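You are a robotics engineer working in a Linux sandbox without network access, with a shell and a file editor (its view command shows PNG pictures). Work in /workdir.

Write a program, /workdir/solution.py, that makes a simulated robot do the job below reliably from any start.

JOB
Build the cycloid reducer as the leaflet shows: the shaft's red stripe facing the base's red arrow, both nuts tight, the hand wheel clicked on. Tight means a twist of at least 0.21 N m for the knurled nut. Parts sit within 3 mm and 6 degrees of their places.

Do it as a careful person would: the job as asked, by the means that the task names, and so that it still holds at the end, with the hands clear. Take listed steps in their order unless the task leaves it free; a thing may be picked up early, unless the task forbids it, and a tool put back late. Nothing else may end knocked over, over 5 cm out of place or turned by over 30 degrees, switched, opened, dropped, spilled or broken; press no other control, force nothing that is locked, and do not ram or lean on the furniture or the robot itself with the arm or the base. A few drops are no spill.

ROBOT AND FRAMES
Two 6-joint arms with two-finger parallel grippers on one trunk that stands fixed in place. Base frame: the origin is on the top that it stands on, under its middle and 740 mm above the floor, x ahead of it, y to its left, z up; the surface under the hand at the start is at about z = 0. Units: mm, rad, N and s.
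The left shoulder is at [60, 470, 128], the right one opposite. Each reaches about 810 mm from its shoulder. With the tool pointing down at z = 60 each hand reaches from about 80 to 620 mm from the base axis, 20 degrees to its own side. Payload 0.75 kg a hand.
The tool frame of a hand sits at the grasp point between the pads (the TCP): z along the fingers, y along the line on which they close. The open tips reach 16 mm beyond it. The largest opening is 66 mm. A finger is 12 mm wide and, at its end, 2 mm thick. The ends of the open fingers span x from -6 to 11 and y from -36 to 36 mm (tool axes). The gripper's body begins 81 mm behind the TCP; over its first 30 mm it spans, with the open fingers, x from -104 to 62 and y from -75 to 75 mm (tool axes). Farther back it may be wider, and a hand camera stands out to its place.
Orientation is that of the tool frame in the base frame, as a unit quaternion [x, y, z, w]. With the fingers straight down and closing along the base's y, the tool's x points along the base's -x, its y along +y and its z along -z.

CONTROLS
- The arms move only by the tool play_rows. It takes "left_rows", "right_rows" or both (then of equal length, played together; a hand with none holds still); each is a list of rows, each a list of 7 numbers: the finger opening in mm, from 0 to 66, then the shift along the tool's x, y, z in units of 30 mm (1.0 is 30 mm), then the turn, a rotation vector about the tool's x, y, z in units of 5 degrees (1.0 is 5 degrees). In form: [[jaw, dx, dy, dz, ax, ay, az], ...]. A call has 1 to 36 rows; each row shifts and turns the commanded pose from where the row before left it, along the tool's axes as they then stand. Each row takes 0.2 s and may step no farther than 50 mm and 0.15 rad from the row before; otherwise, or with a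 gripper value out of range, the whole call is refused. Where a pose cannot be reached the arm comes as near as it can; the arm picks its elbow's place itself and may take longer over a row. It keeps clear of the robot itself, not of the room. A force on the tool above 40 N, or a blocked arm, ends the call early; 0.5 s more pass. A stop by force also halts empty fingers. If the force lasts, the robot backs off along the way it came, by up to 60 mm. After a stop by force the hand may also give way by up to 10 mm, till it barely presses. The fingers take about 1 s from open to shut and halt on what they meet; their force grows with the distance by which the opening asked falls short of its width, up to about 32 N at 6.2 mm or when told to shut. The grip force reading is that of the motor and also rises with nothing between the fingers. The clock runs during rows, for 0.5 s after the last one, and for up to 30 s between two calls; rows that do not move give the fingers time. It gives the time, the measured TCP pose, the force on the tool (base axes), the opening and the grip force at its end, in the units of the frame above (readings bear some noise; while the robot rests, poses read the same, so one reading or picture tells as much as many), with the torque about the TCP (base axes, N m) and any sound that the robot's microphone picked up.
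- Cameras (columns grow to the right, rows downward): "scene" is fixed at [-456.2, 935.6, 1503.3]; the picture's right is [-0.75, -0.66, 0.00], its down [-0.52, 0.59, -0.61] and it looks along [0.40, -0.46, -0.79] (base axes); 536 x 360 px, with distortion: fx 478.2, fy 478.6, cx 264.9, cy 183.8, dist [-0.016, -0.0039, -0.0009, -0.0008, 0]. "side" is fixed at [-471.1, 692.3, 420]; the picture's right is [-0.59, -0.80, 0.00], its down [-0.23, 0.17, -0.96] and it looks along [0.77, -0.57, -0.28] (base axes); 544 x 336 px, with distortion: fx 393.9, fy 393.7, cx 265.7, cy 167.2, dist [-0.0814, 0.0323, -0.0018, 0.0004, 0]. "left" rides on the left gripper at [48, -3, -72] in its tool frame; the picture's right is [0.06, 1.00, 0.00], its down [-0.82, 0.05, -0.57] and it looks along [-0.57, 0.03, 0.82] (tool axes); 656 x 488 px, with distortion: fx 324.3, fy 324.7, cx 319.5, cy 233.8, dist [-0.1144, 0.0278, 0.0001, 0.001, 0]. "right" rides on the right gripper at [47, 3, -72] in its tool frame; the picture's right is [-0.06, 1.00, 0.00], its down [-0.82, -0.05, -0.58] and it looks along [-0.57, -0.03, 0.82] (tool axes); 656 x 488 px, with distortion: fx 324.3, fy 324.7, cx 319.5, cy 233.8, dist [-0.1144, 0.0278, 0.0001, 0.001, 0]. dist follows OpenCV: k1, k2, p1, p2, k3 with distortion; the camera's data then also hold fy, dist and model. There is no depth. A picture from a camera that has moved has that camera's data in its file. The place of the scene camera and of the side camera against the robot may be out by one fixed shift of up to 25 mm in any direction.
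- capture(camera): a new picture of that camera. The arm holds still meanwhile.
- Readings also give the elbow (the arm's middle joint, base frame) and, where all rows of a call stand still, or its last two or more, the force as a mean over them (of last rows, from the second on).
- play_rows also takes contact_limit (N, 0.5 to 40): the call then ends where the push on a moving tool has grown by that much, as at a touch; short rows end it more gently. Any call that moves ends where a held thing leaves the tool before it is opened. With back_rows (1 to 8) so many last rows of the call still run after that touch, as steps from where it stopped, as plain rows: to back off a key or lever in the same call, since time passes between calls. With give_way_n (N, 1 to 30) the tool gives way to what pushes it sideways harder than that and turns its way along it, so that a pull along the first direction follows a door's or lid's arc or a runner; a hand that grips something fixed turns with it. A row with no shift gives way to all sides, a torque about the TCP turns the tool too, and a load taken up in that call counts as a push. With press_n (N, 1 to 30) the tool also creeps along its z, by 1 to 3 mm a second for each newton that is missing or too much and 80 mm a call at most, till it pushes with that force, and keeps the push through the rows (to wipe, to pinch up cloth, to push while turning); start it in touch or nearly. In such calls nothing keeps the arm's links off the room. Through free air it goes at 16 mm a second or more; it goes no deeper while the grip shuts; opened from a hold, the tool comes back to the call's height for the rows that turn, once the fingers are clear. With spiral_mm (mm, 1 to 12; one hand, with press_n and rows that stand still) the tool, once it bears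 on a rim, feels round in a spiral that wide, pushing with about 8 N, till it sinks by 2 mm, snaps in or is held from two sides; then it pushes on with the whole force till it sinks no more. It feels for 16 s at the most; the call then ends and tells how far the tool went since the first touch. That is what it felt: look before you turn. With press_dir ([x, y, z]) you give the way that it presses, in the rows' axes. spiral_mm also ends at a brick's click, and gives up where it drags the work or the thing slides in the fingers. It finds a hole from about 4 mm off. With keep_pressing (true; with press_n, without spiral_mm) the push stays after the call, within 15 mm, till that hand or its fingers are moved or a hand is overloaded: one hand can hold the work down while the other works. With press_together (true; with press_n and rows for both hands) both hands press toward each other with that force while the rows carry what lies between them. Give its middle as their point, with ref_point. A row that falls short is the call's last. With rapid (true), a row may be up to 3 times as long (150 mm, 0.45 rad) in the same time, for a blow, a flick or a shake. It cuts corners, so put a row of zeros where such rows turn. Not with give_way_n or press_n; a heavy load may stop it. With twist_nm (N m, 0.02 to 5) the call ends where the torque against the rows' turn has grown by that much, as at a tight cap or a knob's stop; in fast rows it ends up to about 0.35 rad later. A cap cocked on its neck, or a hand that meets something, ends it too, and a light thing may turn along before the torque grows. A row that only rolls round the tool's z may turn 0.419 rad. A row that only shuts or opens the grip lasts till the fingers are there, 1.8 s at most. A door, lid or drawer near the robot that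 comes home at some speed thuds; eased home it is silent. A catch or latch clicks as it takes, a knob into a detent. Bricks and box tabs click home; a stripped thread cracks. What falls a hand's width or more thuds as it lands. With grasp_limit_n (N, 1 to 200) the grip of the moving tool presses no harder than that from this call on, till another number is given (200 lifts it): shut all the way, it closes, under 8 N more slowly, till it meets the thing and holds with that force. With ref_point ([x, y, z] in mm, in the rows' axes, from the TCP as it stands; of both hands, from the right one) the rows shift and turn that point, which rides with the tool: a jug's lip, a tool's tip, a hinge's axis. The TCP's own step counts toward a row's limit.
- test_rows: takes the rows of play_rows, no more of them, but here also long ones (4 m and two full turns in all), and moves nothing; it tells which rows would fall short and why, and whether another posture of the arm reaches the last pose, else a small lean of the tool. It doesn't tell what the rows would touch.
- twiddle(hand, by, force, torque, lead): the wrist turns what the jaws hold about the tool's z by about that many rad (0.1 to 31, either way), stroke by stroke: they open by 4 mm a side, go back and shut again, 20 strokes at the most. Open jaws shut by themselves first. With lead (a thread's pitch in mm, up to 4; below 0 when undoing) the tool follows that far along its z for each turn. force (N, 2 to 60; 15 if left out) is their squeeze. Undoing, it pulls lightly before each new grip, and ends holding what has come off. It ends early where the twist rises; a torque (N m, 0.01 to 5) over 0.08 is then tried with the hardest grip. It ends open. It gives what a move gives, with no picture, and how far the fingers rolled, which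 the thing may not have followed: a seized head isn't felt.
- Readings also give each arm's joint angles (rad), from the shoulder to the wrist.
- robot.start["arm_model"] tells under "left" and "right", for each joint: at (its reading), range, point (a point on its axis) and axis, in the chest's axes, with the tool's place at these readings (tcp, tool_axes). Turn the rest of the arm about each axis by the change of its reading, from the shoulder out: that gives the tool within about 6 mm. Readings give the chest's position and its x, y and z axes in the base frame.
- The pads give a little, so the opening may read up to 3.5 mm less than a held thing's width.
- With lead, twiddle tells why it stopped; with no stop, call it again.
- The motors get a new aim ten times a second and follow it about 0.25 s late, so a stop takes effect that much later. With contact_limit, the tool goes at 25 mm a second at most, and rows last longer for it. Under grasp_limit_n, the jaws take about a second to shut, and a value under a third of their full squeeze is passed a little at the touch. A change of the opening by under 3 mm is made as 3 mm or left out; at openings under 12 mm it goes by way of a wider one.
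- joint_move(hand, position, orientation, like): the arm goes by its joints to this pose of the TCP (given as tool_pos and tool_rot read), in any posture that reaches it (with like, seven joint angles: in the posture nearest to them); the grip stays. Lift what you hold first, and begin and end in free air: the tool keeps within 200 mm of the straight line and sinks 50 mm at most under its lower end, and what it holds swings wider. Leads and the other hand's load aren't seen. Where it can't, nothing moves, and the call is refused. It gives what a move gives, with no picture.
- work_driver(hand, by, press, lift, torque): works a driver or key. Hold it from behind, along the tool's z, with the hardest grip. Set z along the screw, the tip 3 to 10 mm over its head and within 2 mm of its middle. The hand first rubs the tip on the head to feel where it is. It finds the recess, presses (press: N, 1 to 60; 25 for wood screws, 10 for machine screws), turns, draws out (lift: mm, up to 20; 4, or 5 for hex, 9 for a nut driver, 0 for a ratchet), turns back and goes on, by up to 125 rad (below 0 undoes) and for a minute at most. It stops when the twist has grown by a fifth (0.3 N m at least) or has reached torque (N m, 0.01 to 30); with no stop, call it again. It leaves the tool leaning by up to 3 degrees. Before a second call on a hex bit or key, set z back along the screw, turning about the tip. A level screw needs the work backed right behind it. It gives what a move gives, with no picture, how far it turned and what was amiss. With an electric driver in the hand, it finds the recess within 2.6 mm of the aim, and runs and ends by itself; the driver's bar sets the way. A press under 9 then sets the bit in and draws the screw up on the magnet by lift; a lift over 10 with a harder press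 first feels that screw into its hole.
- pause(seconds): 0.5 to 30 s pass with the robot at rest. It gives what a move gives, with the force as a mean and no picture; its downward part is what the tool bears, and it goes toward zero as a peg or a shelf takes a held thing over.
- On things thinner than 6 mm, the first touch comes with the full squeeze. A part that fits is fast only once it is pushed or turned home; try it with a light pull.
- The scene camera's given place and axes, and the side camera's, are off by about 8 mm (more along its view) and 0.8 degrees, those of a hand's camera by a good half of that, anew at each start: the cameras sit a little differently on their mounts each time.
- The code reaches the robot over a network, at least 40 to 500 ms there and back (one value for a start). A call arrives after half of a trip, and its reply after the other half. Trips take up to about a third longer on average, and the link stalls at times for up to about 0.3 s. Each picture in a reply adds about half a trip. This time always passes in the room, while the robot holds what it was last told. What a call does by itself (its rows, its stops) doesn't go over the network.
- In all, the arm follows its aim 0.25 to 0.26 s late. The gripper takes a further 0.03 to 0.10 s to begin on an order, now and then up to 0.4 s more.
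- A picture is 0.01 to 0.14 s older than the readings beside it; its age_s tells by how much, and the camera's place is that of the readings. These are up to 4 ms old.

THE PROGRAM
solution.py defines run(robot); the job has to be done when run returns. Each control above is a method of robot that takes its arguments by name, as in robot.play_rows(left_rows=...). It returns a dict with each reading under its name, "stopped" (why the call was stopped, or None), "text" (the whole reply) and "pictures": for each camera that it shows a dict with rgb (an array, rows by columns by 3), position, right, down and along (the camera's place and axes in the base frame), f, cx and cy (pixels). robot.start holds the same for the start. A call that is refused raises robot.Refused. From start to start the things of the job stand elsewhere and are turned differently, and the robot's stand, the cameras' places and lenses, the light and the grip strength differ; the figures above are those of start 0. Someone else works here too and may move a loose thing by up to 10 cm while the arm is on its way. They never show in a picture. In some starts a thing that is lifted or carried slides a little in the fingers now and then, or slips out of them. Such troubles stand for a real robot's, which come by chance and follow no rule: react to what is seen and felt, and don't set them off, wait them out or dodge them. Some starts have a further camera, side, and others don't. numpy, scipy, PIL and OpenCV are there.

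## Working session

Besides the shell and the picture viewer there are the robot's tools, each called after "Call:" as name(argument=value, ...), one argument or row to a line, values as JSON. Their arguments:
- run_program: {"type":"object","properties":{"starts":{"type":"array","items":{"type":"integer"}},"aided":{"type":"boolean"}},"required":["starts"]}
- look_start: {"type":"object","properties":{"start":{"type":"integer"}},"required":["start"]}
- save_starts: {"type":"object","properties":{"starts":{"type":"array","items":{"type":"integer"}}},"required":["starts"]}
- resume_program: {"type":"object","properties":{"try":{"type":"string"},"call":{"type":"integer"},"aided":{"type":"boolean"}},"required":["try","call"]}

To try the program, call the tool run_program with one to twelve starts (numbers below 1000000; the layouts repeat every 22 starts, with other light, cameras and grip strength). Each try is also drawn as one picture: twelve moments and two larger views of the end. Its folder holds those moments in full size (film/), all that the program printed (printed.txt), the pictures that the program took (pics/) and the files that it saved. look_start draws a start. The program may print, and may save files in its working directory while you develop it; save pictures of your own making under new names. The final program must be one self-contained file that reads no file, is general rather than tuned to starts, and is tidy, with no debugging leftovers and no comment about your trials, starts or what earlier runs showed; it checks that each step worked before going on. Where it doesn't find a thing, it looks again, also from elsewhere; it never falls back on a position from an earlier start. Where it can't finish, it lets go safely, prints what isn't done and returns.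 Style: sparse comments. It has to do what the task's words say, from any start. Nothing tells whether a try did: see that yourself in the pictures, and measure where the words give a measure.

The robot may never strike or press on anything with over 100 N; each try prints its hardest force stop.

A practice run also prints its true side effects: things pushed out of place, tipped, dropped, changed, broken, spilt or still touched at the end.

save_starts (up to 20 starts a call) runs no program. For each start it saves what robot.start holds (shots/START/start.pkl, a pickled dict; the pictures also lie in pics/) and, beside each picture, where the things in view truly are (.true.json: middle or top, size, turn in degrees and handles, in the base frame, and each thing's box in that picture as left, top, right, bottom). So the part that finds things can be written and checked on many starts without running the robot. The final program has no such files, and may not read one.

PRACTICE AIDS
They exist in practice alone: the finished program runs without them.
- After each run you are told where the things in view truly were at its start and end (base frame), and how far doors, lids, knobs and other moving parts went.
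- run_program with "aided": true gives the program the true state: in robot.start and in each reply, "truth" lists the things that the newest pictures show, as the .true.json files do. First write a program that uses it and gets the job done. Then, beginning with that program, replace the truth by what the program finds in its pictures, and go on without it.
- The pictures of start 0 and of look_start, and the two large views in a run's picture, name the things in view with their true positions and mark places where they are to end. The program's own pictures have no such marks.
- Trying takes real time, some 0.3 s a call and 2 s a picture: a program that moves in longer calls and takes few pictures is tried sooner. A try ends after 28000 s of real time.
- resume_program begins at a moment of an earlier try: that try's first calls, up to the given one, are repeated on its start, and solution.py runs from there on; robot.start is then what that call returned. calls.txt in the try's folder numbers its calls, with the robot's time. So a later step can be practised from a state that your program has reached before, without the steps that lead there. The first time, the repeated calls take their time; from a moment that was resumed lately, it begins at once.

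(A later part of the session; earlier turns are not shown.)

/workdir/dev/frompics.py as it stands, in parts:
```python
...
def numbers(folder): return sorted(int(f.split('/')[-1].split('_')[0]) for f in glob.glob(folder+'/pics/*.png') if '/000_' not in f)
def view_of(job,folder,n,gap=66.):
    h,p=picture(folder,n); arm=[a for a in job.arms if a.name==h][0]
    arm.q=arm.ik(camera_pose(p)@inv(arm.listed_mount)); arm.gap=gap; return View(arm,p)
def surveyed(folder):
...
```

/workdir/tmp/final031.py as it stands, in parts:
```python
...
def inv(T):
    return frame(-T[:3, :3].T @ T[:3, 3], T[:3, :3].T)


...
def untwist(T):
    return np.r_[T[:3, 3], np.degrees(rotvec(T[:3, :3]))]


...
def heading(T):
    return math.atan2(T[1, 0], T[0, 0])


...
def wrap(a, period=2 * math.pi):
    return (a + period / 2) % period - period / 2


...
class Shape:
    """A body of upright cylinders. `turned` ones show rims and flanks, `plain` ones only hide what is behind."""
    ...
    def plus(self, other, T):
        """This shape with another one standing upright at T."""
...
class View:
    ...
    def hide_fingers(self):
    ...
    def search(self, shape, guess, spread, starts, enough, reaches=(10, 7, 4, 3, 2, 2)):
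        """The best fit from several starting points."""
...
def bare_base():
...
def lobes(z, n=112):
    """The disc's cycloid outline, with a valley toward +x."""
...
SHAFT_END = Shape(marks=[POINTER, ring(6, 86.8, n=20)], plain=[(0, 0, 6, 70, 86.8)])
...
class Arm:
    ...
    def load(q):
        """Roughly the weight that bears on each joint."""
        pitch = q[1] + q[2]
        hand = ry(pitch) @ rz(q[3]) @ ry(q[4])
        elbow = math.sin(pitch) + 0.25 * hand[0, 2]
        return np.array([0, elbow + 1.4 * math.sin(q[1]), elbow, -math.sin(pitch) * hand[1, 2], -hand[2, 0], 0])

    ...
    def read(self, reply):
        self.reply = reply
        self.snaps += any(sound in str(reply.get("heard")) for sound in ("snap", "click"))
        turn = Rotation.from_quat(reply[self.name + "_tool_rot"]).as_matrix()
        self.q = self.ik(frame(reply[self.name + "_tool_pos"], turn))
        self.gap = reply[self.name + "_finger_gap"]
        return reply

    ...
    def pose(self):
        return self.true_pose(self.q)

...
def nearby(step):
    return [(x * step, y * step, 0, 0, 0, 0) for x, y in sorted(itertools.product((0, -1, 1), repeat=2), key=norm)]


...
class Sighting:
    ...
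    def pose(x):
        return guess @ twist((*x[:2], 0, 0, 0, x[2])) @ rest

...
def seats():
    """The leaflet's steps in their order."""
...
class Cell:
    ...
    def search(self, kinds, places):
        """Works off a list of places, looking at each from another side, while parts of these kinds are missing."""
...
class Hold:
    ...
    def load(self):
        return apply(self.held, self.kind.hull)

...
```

View /workdir/runs/031_start200/film.png

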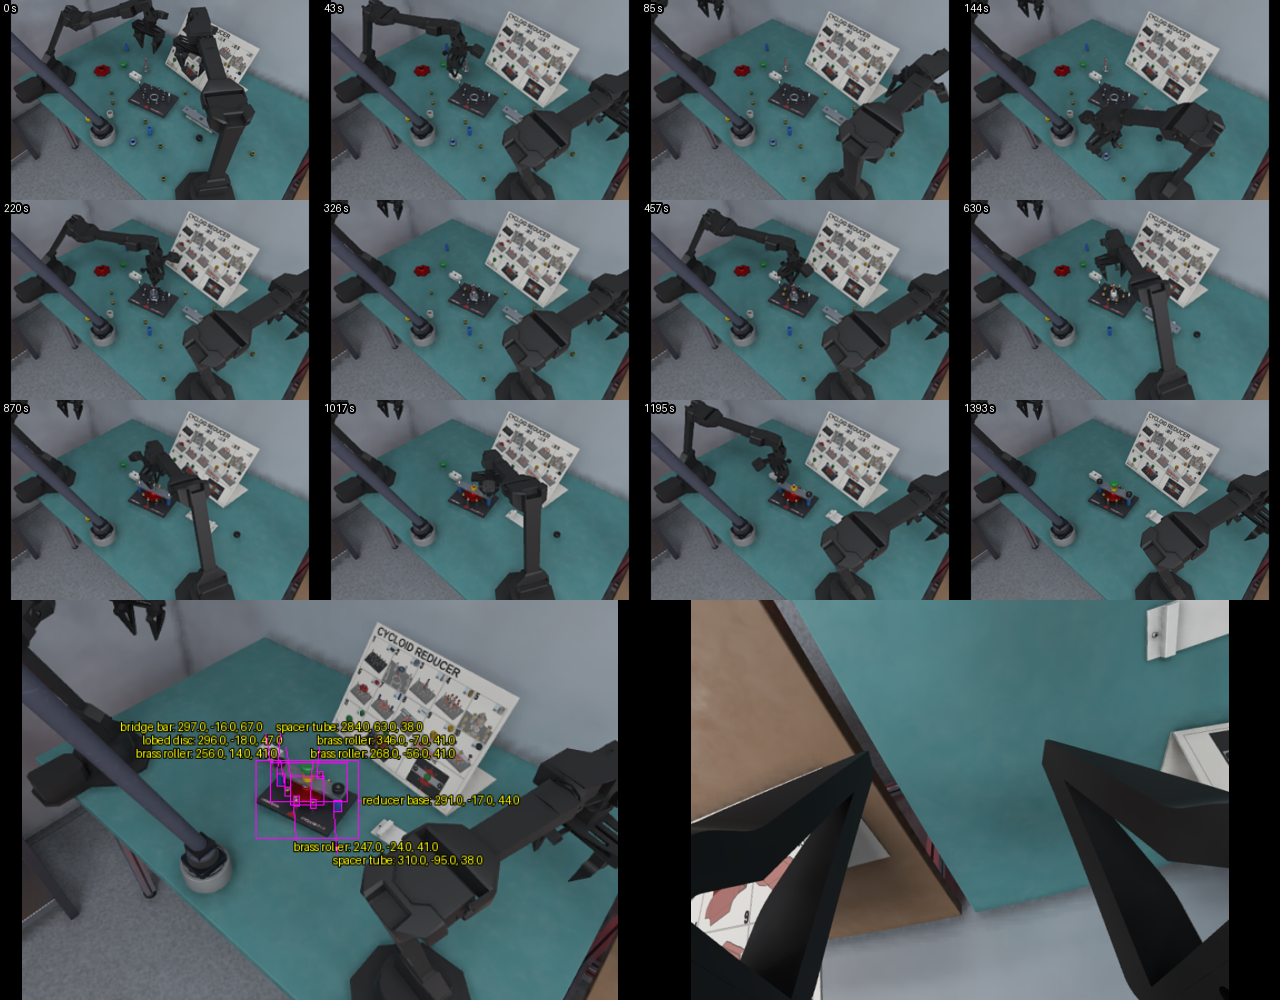

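```bash
cd /workdir; cat dev/frompics.py; cat tmp/b1.py; grep -n -i "left the tool" runs/031_start200/calls.txt | head; grep -n capture runs/031_start200/calls.txt | sed -n 60,125p | cut -c1-90; ls runs/031_start200/pics | sed -n 120,250p | grep png | tr '\n' ' '
```

```text
"""job state of a final-file run, rebuilt from its pictures"""
exec(open('/workdir/dev/core.py').read())
import json
def picture(folder,n):
    f=glob.glob(f'{folder}/pics/{n:03d}_*.json')[0]; p=json.load(open(f)); p['rgb']=cv2.imread(f[:-4]+'png')[:,:,::-1].copy(); return f.split('_')[-1][:-5],p
def numbers(folder): return sorted(int(f.split('/')[-1].split('_')[0]) for f in glob.glob(folder+'/pics/*.png') if '/000_' not in f)
def view_of(job,folder,n,gap=66.):
    h,p=picture(folder,n); arm=[a for a in job.arms if a.name==h][0]
    arm.q=arm.ik(camera_pose(p)@inv(arm.listed_mount)); arm.gap=gap; return View(arm,p)
def surveyed(folder):
    s=int(folder.split('start')[-1]); job=Job(Still(pickle.load(open(f'/workdir/shots/{s}/start.pkl','rb')))); N=numbers(folder)
    tr,lk=Cell.travel,Arm.look; Cell.travel=lambda *a,**k:None
    def look(arm):
        v=view_of(job,folder,N.pop(0)); assert v.arm is arm; return v
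    Arm.look=look
    try: job.survey()
    finally: Cell.travel,Arm.look=tr,lk
    return job
def saved_job(s):
    class U(pickle.Unpickler):
        def find_class(u,m,n): return globals()[n] if m in('core','__main__') else super().find_class(m,n)
        def persistent_load(u,i): return [k for k in (*KINDS,REST) if k.name==i][0]
    return U(open(f'/workdir/tmp/job_{s}.pkl','rb')).load()
exec(open('/workdir/dev/frompics.py').read())
F=sys.argv[1]; job=surveyed(F)
print('base',job.base[:3,3],math.degrees(heading(job.base)))
for a in job.arms: print(a.name,np.degrees(a.errors),untwist(inv(a.listed_mount)@a.mount),a.near_sightings)
for s in job.sightings: print(s.arm.name,round(s.score,2),untwist(inv(job.base)@s.base()),s.q)
r=job.robot; job.robot=None
for a in job.arms: a.robot=None
job.mishaps=None
class P(pickle.Pickler):
    def persistent_id(s,o):
        if isinstance(o,Kind): return o.name
P(open('/workdir/tmp/job_'+F.split('start')[-1]+'.pkl','wb')).dump(job)
223:223 604.6 s capture
231:231 617.9 s capture
233:233 620.9 s capture
235:235 623.5 s capture
239:239 630.7 s capture
242:242 641.6 s capture
247:247 655.2 s capture
252:252 664.0 s capture
258:258 674.1 s capture
263:263 683.6 s capture
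265:265 704.2 s capture
270:270 717.5 s capture
276:276 730.9 s capture
282:282 741.1 s capture
284:284 746.9 s capture
289:289 763.3 s capture
295:295 775.9 s capture
301:301 785.7 s capture
303:303 791.4 s capture
307:307 800.4 s capture
315:315 818.9 s capture
317:317 826.4 s capture
325:325 844.2 s capture
331:331 853.9 s capture
336:336 862.3 s capture
338:338 865.7 s capture
343:343 883.6 s capture
351:351 903.4 s capture
354:354 908.9 s capture
358:358 916.6 s capture
360:360 919.8 s capture
365:365 935.7 s capture
374:374 956.6 s capture
381:381 968.8 s capture
384:384 974.9 s capture
390:390 988.5 s capture
394:394 998.8 s capture
399:399 1010.9 s capture
403:403 1021.3 s capture
407:407 1031.8 s capture
411:411 1042.1 s capture
416:416 1063.6 s capture
420:420 1075.5 s capture
429:429 1092.2 s capture
439:439 1116.6 s capture
448:448 1145.0 s capture
456:456 1164.5 s capture
467:467 1183.7 s capture
470:470 1189.6 s capture
479:479 1207.5 s capture
484:484 1220.1 s capture
488:488 1230.9 s capture
492:492 1241.3 s capture
496:496 1251.8 s capture
501:501 1274.5 s capture
506:506 1295.6 s capture
510:510 1309.4 s capture
520:520 1331.5 s capture
523:523 1342.3 s capture
529:529 1356.9 s capture
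538:538 1373.7 s capture
542:542 1380.5 s capture
246_right.png 248_right.png 252_right.png 259_right.png 262_right.png 270_right.png 272_right.png 274_right.png 279_right.png 282_left.png 287_left.png 293_left.png 299_left.png 304_left.png 307_left.png 312_left.png 318_left.png 324_left.png 327_left.png 332_right.png 338_right.png 345_right.png 347_right.png 351_right.png 359_right.png 362_right.png 370_right.png 376_right.png 381_right.png 383_right.png 389_left.png 397_left.png 400_left.png 405_left.png 407_left.png 412_right.png 421_right.png 429_right.png 432_right.png 438_right.png 442_right.png 447_right.png 452_right.png 456_right.png 460_right.png 465_right.png 470_right.png 479_right.png 489_right.png 499_left.png 507_left.png 518_left.png 521_left.png 531_left.png 536_left.png 540_left.png 544_left.png 548_left.png 554_left.png 559_left.png 563_left.png 574_right.png 577_left.png 583_left.png 592_left.png 596_left.png 
```

Call:
save_starts(
  starts=[200,209],
)

```text
shots/200: start.pkl, pics/000_scene.true.json, pics/000_right.true.json, pics/000_left.true.json, pics/000_side.true.json
shots/209: start.pkl, pics/000_scene.true.json, pics/000_right.true.json, pics/000_left.true.json, pics/000_side.true.json
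```

```bash
cd /workdir; python - <<'E'
import cv2,numpy as np,glob
F='runs/031_start200/pics/'
ns=[282,287,293,299,304,307,312,318,324,327,332,338,345,347,351,359,362,370,376,381,383,389,397,400]
ims=[]
for n in ns:
    f=glob.glob(F+f'{n}_*.png')[0]; im=cv2.resize(cv2.imread(f),(328,244),interpolation=cv2.INTER_AREA); cv2.putText(im,str(n),(5,20),0,0.7,(0,255,255),2); ims.append(im)
cv2.imwrite('tmp/m.png',np.vstack([np.hstack(ims[i:i+6]) for i in range(0,24,6)]))
E
```

```text
(no output)
```

View /workdir/tmp/m.png

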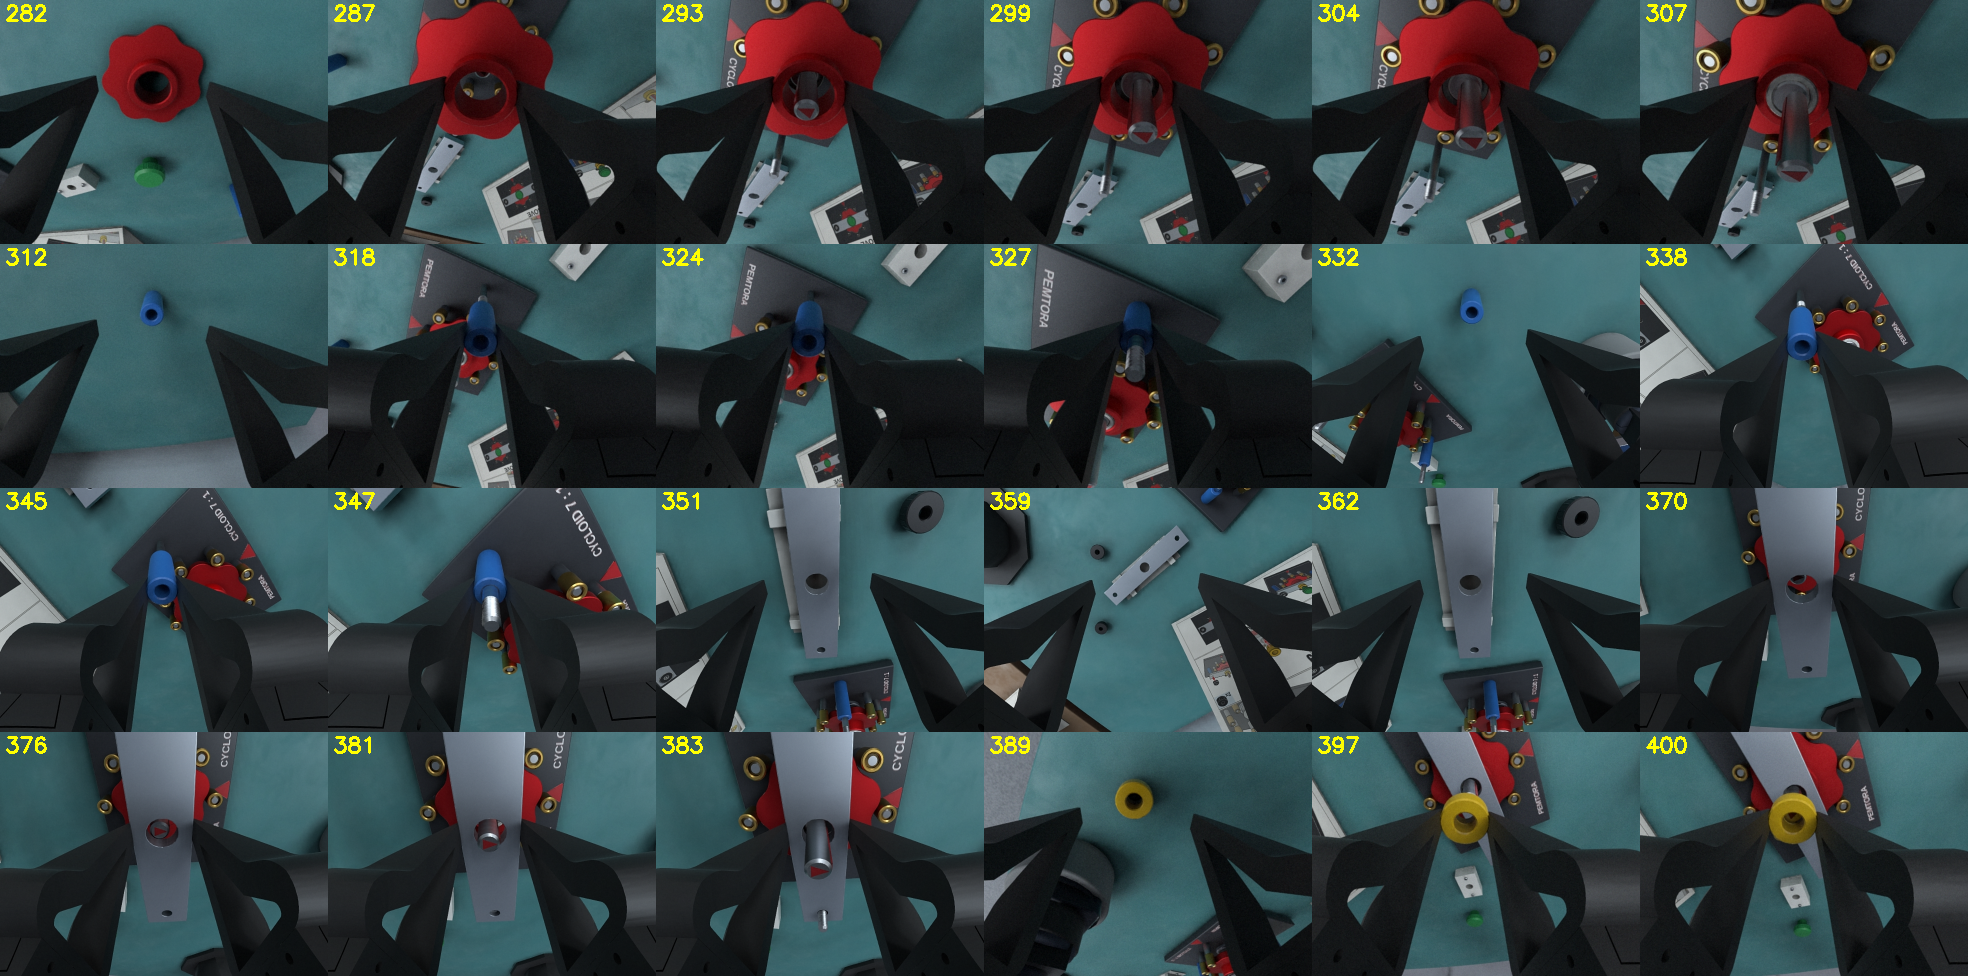

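```bash
cd /workdir; cat > tmp/b6.py <<'E'
exec(open('/workdir/dev/frompics.py').read())
F=sys.argv[1]; job=surveyed(F); lo=int(sys.argv[2])
S=seats(); shape=bare_base()
for st in S[:3]:
    for s in st: shape=shape.plus(s.kind.shape,s.pose)
for n in numbers(F):
    if n<lo: continue
    v=view_of(job,F,n,30.).hide_fingers()
    b=v.search(shape,job.base,(4,4,2,1,1,1),nearby(4),0.55,(8,5,3,2,2))
    if b.score<0.3 or b.count<60: continue
    seat=b.pose@S[4][0].pose
    d=v.search(Shape(marks=[lobes(9.5,224)]),seat,(2,2,1,0,0,8),[(0,0,0,0,0,a) for a in (0,-4,4,-8,8)],0.95,(5,3,2,2))
    s=v.search(SHAFT_END,b.pose@S[1][0].pose,(1.5,1.5,1,0,0,30),nearby(1.5),0.8,(8,5,3,2,2))
    print(n,v.arm.name,'base %.2f %d'%(b.score,b.count),'disc %.2f %d'%(d.score,d.count),np.round(untwist(inv(seat)@d.pose),1),'shaft %.2f %d %.1f'%(s.score,s.count,math.degrees(wrap(heading(s.pose)-heading(b.pose)))))
E
python tmp/b6.py runs/031_start200 300
```

```text
found stand [347.52 163.51] 1.0 lean 0.0
found roller [  17.29 -312.21] 1.0 lean 0.0
found roller [162.06 -82.91] 0.98 lean 0.0
found bar [ 330.62 -261.72] 0.98 lean 0.0
found tube [484.75 370.57] 0.97 lean 0.0
found roller [ 113.22 -212.67] 0.97 lean 0.0
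found nut [ 250.17 -308.69] 0.96 lean 0.0
found roller [ 422.3  -107.35] 0.95 lean 0.0
found tube [ 131.9  -135.87] 0.95 lean 0.0
found guide [ 10.26 117.72] 0.94 lean 0.0
found nut [ 369.04 -417.88] 0.93 lean 0.0
found roller [ 430.12 -268.03] 0.92 lean 0.0
found roller [ 325.32 -512.78] 0.92 lean 0.0
found roller [144.43 111.46] 0.92 lean 0.0
found wheel [367.97 278.92] 0.91 lean 0.0
found disc [266.05 335.57] 0.89 lean 0.0
found roller [183.49 165.74] 0.88 lean 0.0
found bush [88.48 66.09] 0.86 lean 0.0
found shaft [422.4  155.44] 0.71 lean 0.0
found bearing [  53.29 -116.66] 0.71 lean 0.0
304 left base 0.38 543 disc 0.25 160 [ 1.1 -0.2  1.2  0.   0.   1.3] shaft 0.94 50 -0.7
307 left base 0.39 505 disc 0.78 156 [-1.2  1.   0.1 -0.   0.  -6.4] shaft 0.78 50 -3.0
318 left base 0.43 616 disc 0.62 129 [-1.3  0.7  0.4 -0.   0.  -7.1] shaft 0.44 50 5.1
324 left base 0.41 569 disc 0.65 123 [-1.3  1.   0.2  0.   0.  -7. ] shaft 0.50 50 5.3
327 left base 0.43 499 disc 0.72 120 [-0.5 -0.1  1.5 -0.   0.  -6.8] shaft 0.47 45 1.8
332 right base 0.70 64 disc 0.00 0 [0. 0. 0. 0. 0. 0.] shaft 0.00 0 0.0
338 right base 0.57 539 disc 0.61 158 [-1.2  0.8 -0.2 -0.   0.  -6.8] shaft 0.00 0 0.0
345 right base 0.54 462 disc 0.67 146 [-1.4  1.3  0.6 -0.   0.  -7. ] shaft 0.00 0 0.0
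347 right base 0.62 336 disc 0.72 82 [-1.2  1.2  0.1 -0.   0.  -7.1] shaft 0.00 0 0.0
351 right base 0.42 431 disc 0.81 149 [-1.4  1.2  0.2 -0.  -0.  -6.9] shaft 0.00 0 0.0
362 right base 0.45 510 disc 0.75 177 [-1.7  0.8 -0.1  0.   0.  -7.2] shaft 0.00 0 0.0
370 right base 0.33 632 disc 0.57 201 [-1.4  1.1  0.2  0.   0.  -7.1] shaft 0.64 50 -2.1
376 right base 0.38 606 disc 0.46 190 [-1.5  1.1  0.   0.   0.  -7.1] shaft 0.94 50 -2.6
381 right base 0.39 596 disc 0.49 180 [-1.3  1.1  0.7  0.   0.  -7.2] shaft 0.82 50 -3.2
383 right base 0.42 539 disc 0.56 172 [-1.1  1.   0.4  0.   0.  -7.1] shaft 0.84 50 -3.4
397 left base 0.41 652 disc 0.66 202 [-1.4  0.9  0.5 -0.  -0.  -6.9] shaft 0.28 50 13.4
400 left base 0.35 636 disc 0.63 186 [-1.3  1.1  1.2 -0.   0.  -7. ] shaft 0.56 50 -4.0
407 left base 0.40 554 disc 0.62 164 [-0.8  0.9 -0.5 -0.   0.  -6.8] shaft 0.90 50 -2.1
421 right base 0.32 646 disc 0.54 179 [-0.8  1.1  0.6  0.  -0.  -6.8] shaft 0.98 50 -3.2
429 right base 0.32 568 disc 0.49 175 [-0.7  1.1  0.2  0.  -0.  -6.7] shaft 0.84 50 -2.6
432 right base 0.33 228 disc 0.29 69 [-1.3  1.1 -0.1 -0.  -0.  -5.9] shaft 0.00 0 0.0
438 right base 0.42 245 disc 0.48 75 [-0.5  1.1  0.2 -0.   0.  -6.4] shaft 0.00 0 0.0
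442 right base 0.48 237 disc 0.45 71 [-0.5  1.  -0.1  0.  -0.  -6.4] shaft 0.00 0 0.0
447 right base 0.49 237 disc 0.44 71 [-0.5  1.   0.4  0.  -0.  -6.4] shaft 0.00 0 0.0
452 right base 0.44 234 disc 0.43 70 [-0.6  1.   0.   0.  -0.  -6.5] shaft 0.00 0 0.0
456 right base 0.42 236 disc 0.44 71 [-0.3  1.   0.4  0.  -0.  -6.5] shaft 0.00 0 0.0
460 right base 0.46 237 disc 0.44 70 [-0.2  1.1  0.5  0.  -0.  -6.6] shaft 0.00 0 0.0
465 right base 0.43 237 disc 0.45 71 [-0.4  1.   0.5 -0.   0.  -6.5] shaft 0.00 0 0.0
470 right base 0.62 414 disc 0.65 115 [-0.8  0.9  0.1  0.   0.  -7. ] shaft 0.00 0 0.0
499 left base 0.37 197 disc 0.69 32 [-0.7  0.5  0.2 -0.   0.  -6.1] shaft 0.00 0 0.0
507 left base 0.45 204 disc 0.21 48 [ 0.  1.  0. -0.  0. -4.] shaft 0.00 0 0.0
518 left base 0.42 190 disc 0.14 44 [ 0.8  0.4  0.  -0.   0.  -1.6] shaft 0.00 0 0.0
563 left base 0.58 375 disc 0.58 97 [-1.1  0.7  0.8  0.  -0.  -6. ] shaft 0.00 0 0.0
574 right base 0.49 671 disc 0.68 204 [-1.   1.2  0.3 -0.  -0.  -6.5] shaft 0.94 50 -2.3
583 left base 0.32 688 disc 0.56 218 [-1.   1.2  0.5  0.  -0.  -6.7] shaft 0.28 50 -4.1
592 left base 0.34 637 disc 0.58 186 [-0.8  1.   0.2 -0.   0.  -6.5] shaft 0.08 50 -5.4
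```

```bash
cd /workdir; python - <<'E'
import cv2,numpy as np,glob
F='runs/031_start200/pics/'
ns=[293,299,304,307]
ims=[]
for n in ns:
    f=glob.glob(F+f'{n}_*.png')[0]; im=cv2.imread(f); cv2.putText(im,str(n),(5,20),0,0.7,(0,255,255),2); ims.append(im)
cv2.imwrite('tmp/m.png',np.vstack([np.hstack(ims[i:i+2]) for i in range(0,4,2)]))
E
sed -n 258,292p runs/031_start200/calls.txt | cut -c1-200; sed -n 1,60p src/70_hold.py | grep -n note; grep -n "def put_in" -A16 src/70_hold.py
```

```text
258 674.1 s capture
259 676.9 s play_rows
260 678.8 s play_rows
261 680.5 s play_rows
262 683.2 s play_rows
263 683.6 s capture
264 703.8 s play_rows
265 704.2 s capture
266 706.6 s joint_move
267 708.3 s play_rows
268 710.4 s play_rows
269 717.1 s play_rows
270 717.5 s capture
271 719.9 s play_rows
272 722.2 s play_rows
273 723.9 s play_rows
274 725.2 s play_rows
275 730.5 s play_rows
276 730.9 s capture
277 733.1 s play_rows
278 734.8 s play_rows
279 736.5 s play_rows
280 738.2 s play_rows
281 740.7 s play_rows
282 741.1 s capture
283 746.5 s play_rows
284 746.9 s capture
285 749.3 s play_rows
286 751.5 s play_rows
287 757.8 s play_rows
288 762.9 s play_rows
289 763.3 s capture
290 765.8 s play_rows
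291 767.9 s play_rows
292 769.6 s play_rows
53:        note("  held", fit.x, round(fit.score, 2), fit.count)
148:    def put_in(self, seat):
149-        for push in (2.5, 6):
150-            if self.foot()[2] > seat.z + 1.2:
151-                self.arm.glide(self.tool(seat.z - push), 4)
152-                self.sight()
153-        if self.foot()[2] > seat.z + 3:
154-            note("  HIGH")
155-            self.arm.press(8, spiral_mm=2)
156-            self.sight()
157-        if self.foot()[2] > seat.z + 3.5:
158-            raise Trouble(f"the {self.kind.name} sticks above its seat")
159-        self.release()
160-        return True
161-
162-    def roll_range(self):
163-        """The ends of the last joint's free travel from where it stands."""
164-        arm, hull, rolls = self.arm, hand_points(36), np.arange(-2.75, 2.76, 0.25)
```

View /workdir/tmp/m.png

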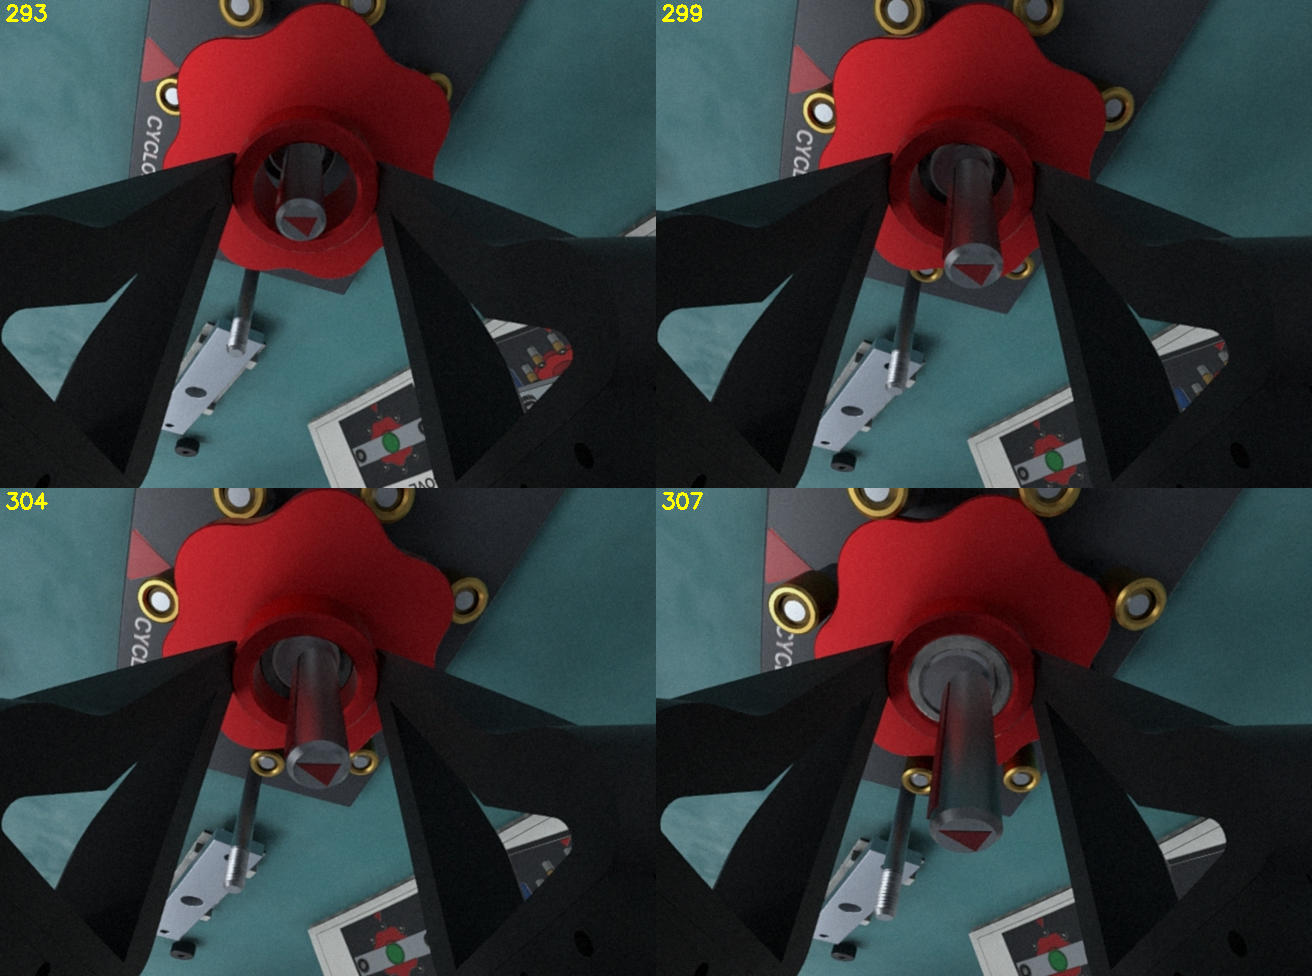

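```bash
cd /workdir; python - <<'E'
import cv2,numpy as np,glob
ims=[]
for s in range(198,210):
    f=sorted(glob.glob(f'runs/031_start{s}/pics/*.png'))[-1]
    im=cv2.resize(cv2.imread(f),(492,366),interpolation=cv2.INTER_AREA); cv2.putText(im,f'{s} {f.split("/")[-1]}',(5,20),0,0.7,(0,255,255),2); ims.append(im)
cv2.imwrite('tmp/m.png',np.vstack([np.hstack(ims[i:i+4]) for i in range(0,12,4)]))
for s in (200,209):
    F=f'runs/031_start{s}'
    caps=[l.split()[0] for l in open(F+'/calls.txt') if 'capture' in l]
    pics=[f.split('/')[-1] for f in sorted(glob.glob(F+'/pics/*.png')) if '/000_' not in f]
    print(len(caps),len(pics)); print(' '.join(f'{c}:{p[:5]}' for c,p in list(zip(caps,pics))[68 if s==200 else 100:]))
E
head -5 runs/031_start209/calls.txt; awk '{print $4}' runs/031_start209/calls.txt | sort | uniq -c
```

```text
121 121
263:304_l 265:307_l 270:312_l 276:318_l 282:324_l 284:327_l 289:332_r 295:338_r 301:345_r 303:347_r 307:351_r 315:359_r 317:362_r 325:370_r 331:376_r 336:381_r 338:383_r 343:389_l 351:397_l 354:400_l 358:405_l 360:407_l 365:412_r 374:421_r 381:429_r 384:432_r 390:438_r 394:442_r 399:447_r 403:452_r 407:456_r 411:460_r 416:465_r 420:470_r 429:479_r 439:489_r 448:499_l 456:507_l 467:518_l 470:521_l 479:531_l 484:536_l 488:540_l 492:544_l 496:548_l 501:554_l 506:559_l 510:563_l 520:574_r 523:577_l 529:583_l 538:592_l 542:596_l
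142 142
358:406_r 363:411_r 373:421_r 375:423_r 380:428_l 388:437_l 398:447_l 403:452_l 405:454_l 411:461_r 416:466_r 423:473_r 425:475_r 429:480_r 437:488_r 441:492_r 445:496_r 449:500_r 454:505_r 459:511_r 464:516_r 468:520_r 480:533_r 488:541_r 494:547_r 503:556_l 511:565_l 520:574_l 523:577_l 529:583_l 533:587_l 537:592_l 541:596_l 545:600_l 550:605_l 555:610_l 559:615_l 573:629_l 575:631_l 582:638_l 585:641_l 589:645_l
1 1.6 s joint_move
2 8.7 s play_rows
3 9.8 s joint_move
4 15.2 s play_rows
5 15.7 s capture
    142 capture
     14 joint_move
    437 play_rows
```

View /workdir/tmp/m.png

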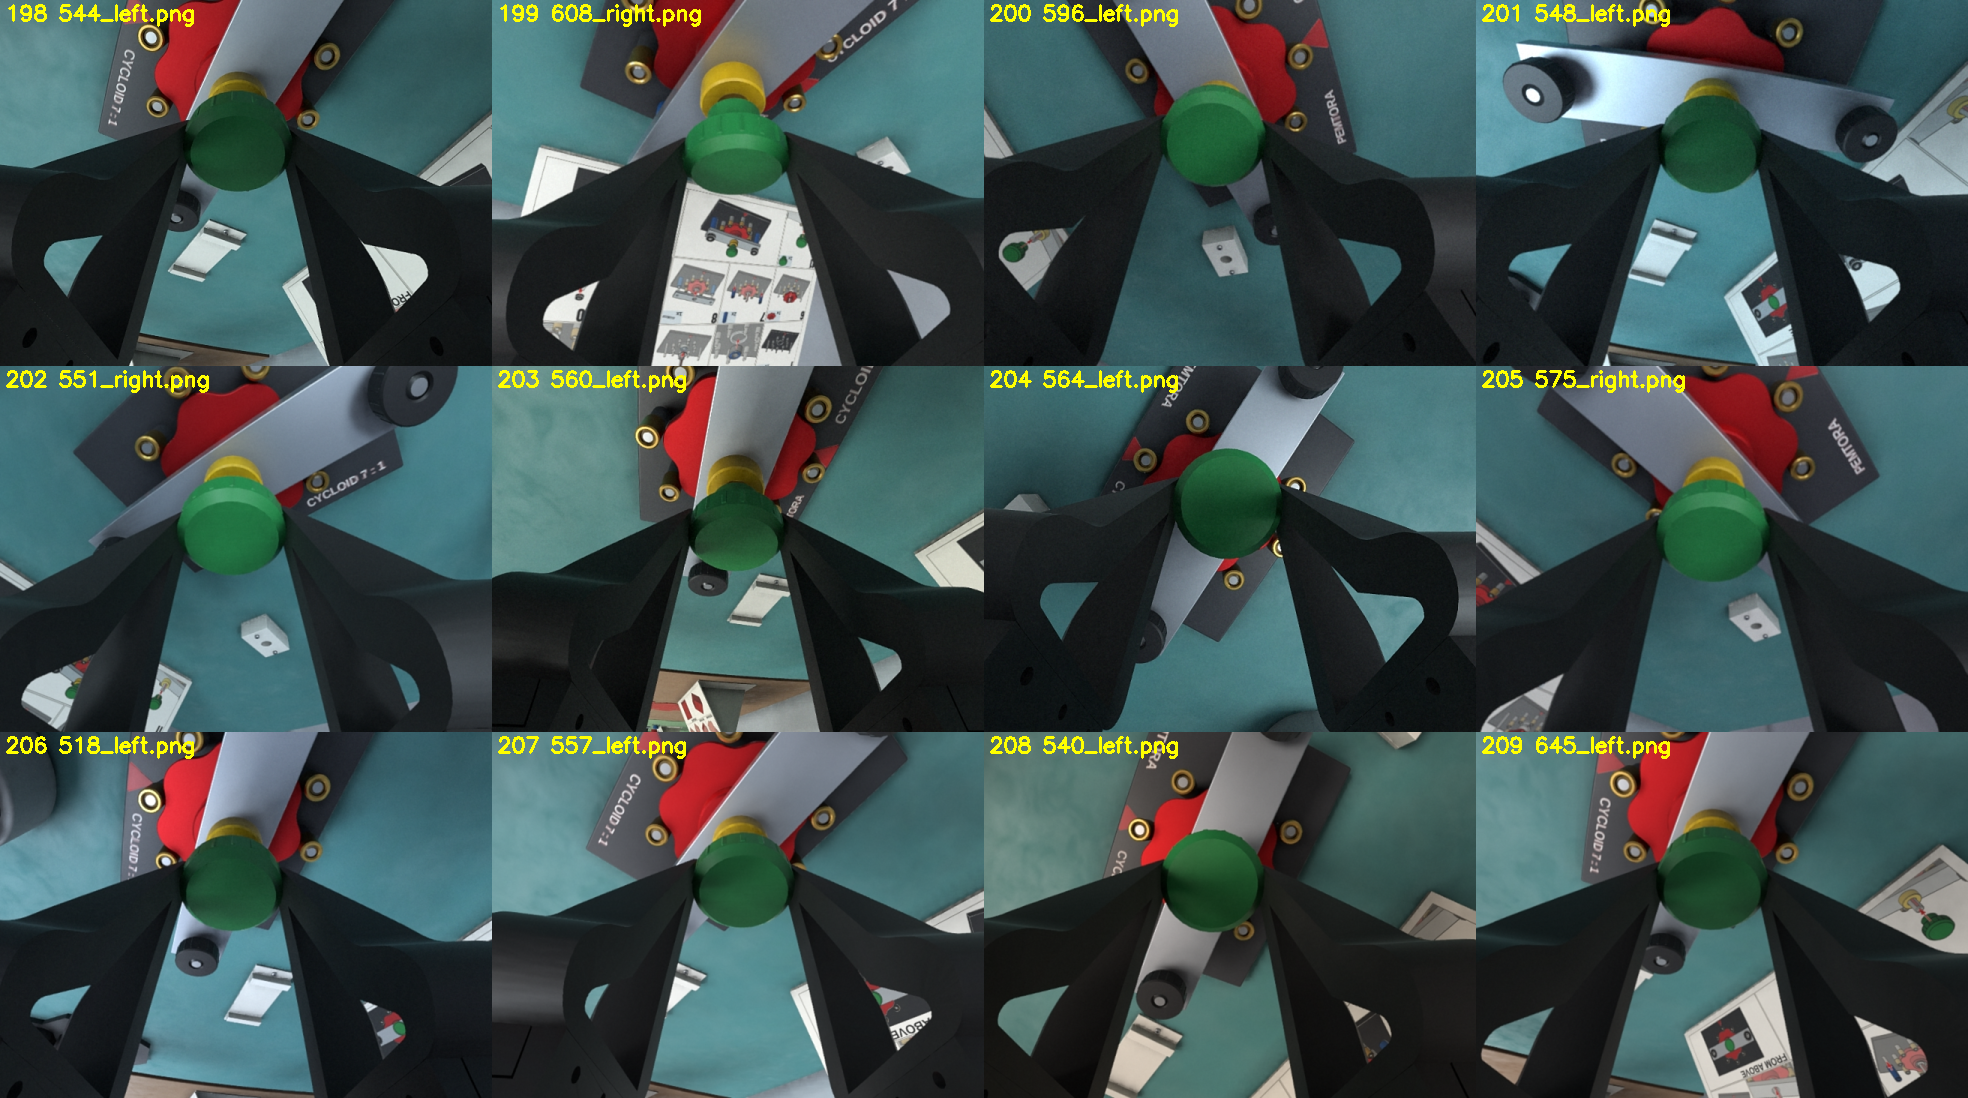

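```bash
cd /workdir; python - <<'E'
import cv2,numpy as np,glob
F='runs/031_start209/pics/'
ns=[516,520,533,541,547,556,565,574,577,583,587,592]
ims=[]
for n in ns:
    f=glob.glob(F+f'{n}_*.png')[0]; im=cv2.resize(cv2.imread(f),(492,366),interpolation=cv2.INTER_AREA); cv2.putText(im,str(n),(5,20),0,0.7,(0,255,255),2); ims.append(im)
cv2.imwrite('tmp/m.png',np.vstack([np.hstack(ims[i:i+4]) for i in range(0,12,4)]))
E
sed -n 478,505p runs/031_start209/calls.txt; for n in 533 541 547; do python -c "
import json,glob;p=json.load(open(glob.glob('runs/031_start209/pics/${n}_*.json')[0]));print(p['position'],p['along'])"; done
```

```text
478 1290.2 s play_rows
479 1295.7 s play_rows
480 1296.1 s capture
481 1297.9 s play_rows
482 1299.2 s joint_move
483 1300.9 s play_rows
484 1302.6 s play_rows
485 1304.3 s play_rows
486 1305.7 s joint_move
487 1309.8 s play_rows
488 1310.3 s capture
489 1312.8 s play_rows
490 1315.0 s play_rows
491 1316.9 s play_rows
492 1325.2 s play_rows
493 1327.0 s play_rows
494 1327.5 s capture
495 1330.2 s play_rows
496 1332.1 s play_rows
497 1333.3 s joint_move
498 1335.0 s play_rows
499 1337.0 s play_rows
500 1345.4 s play_rows
501 1347.9 s play_rows
502 1355.6 s play_rows
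503 1356.1 s capture
504 1358.5 s play_rows
505 1360.3 s play_rows
[81.6, -344.4, 136.4] [0.4686, 0.2683, -0.8417]
[106.2, -347.8, 146.0] [0.1881, 0.3742, -0.908]
[162.6, -23.2, 115.3] [-0.3374, -0.3125, -0.888]
```

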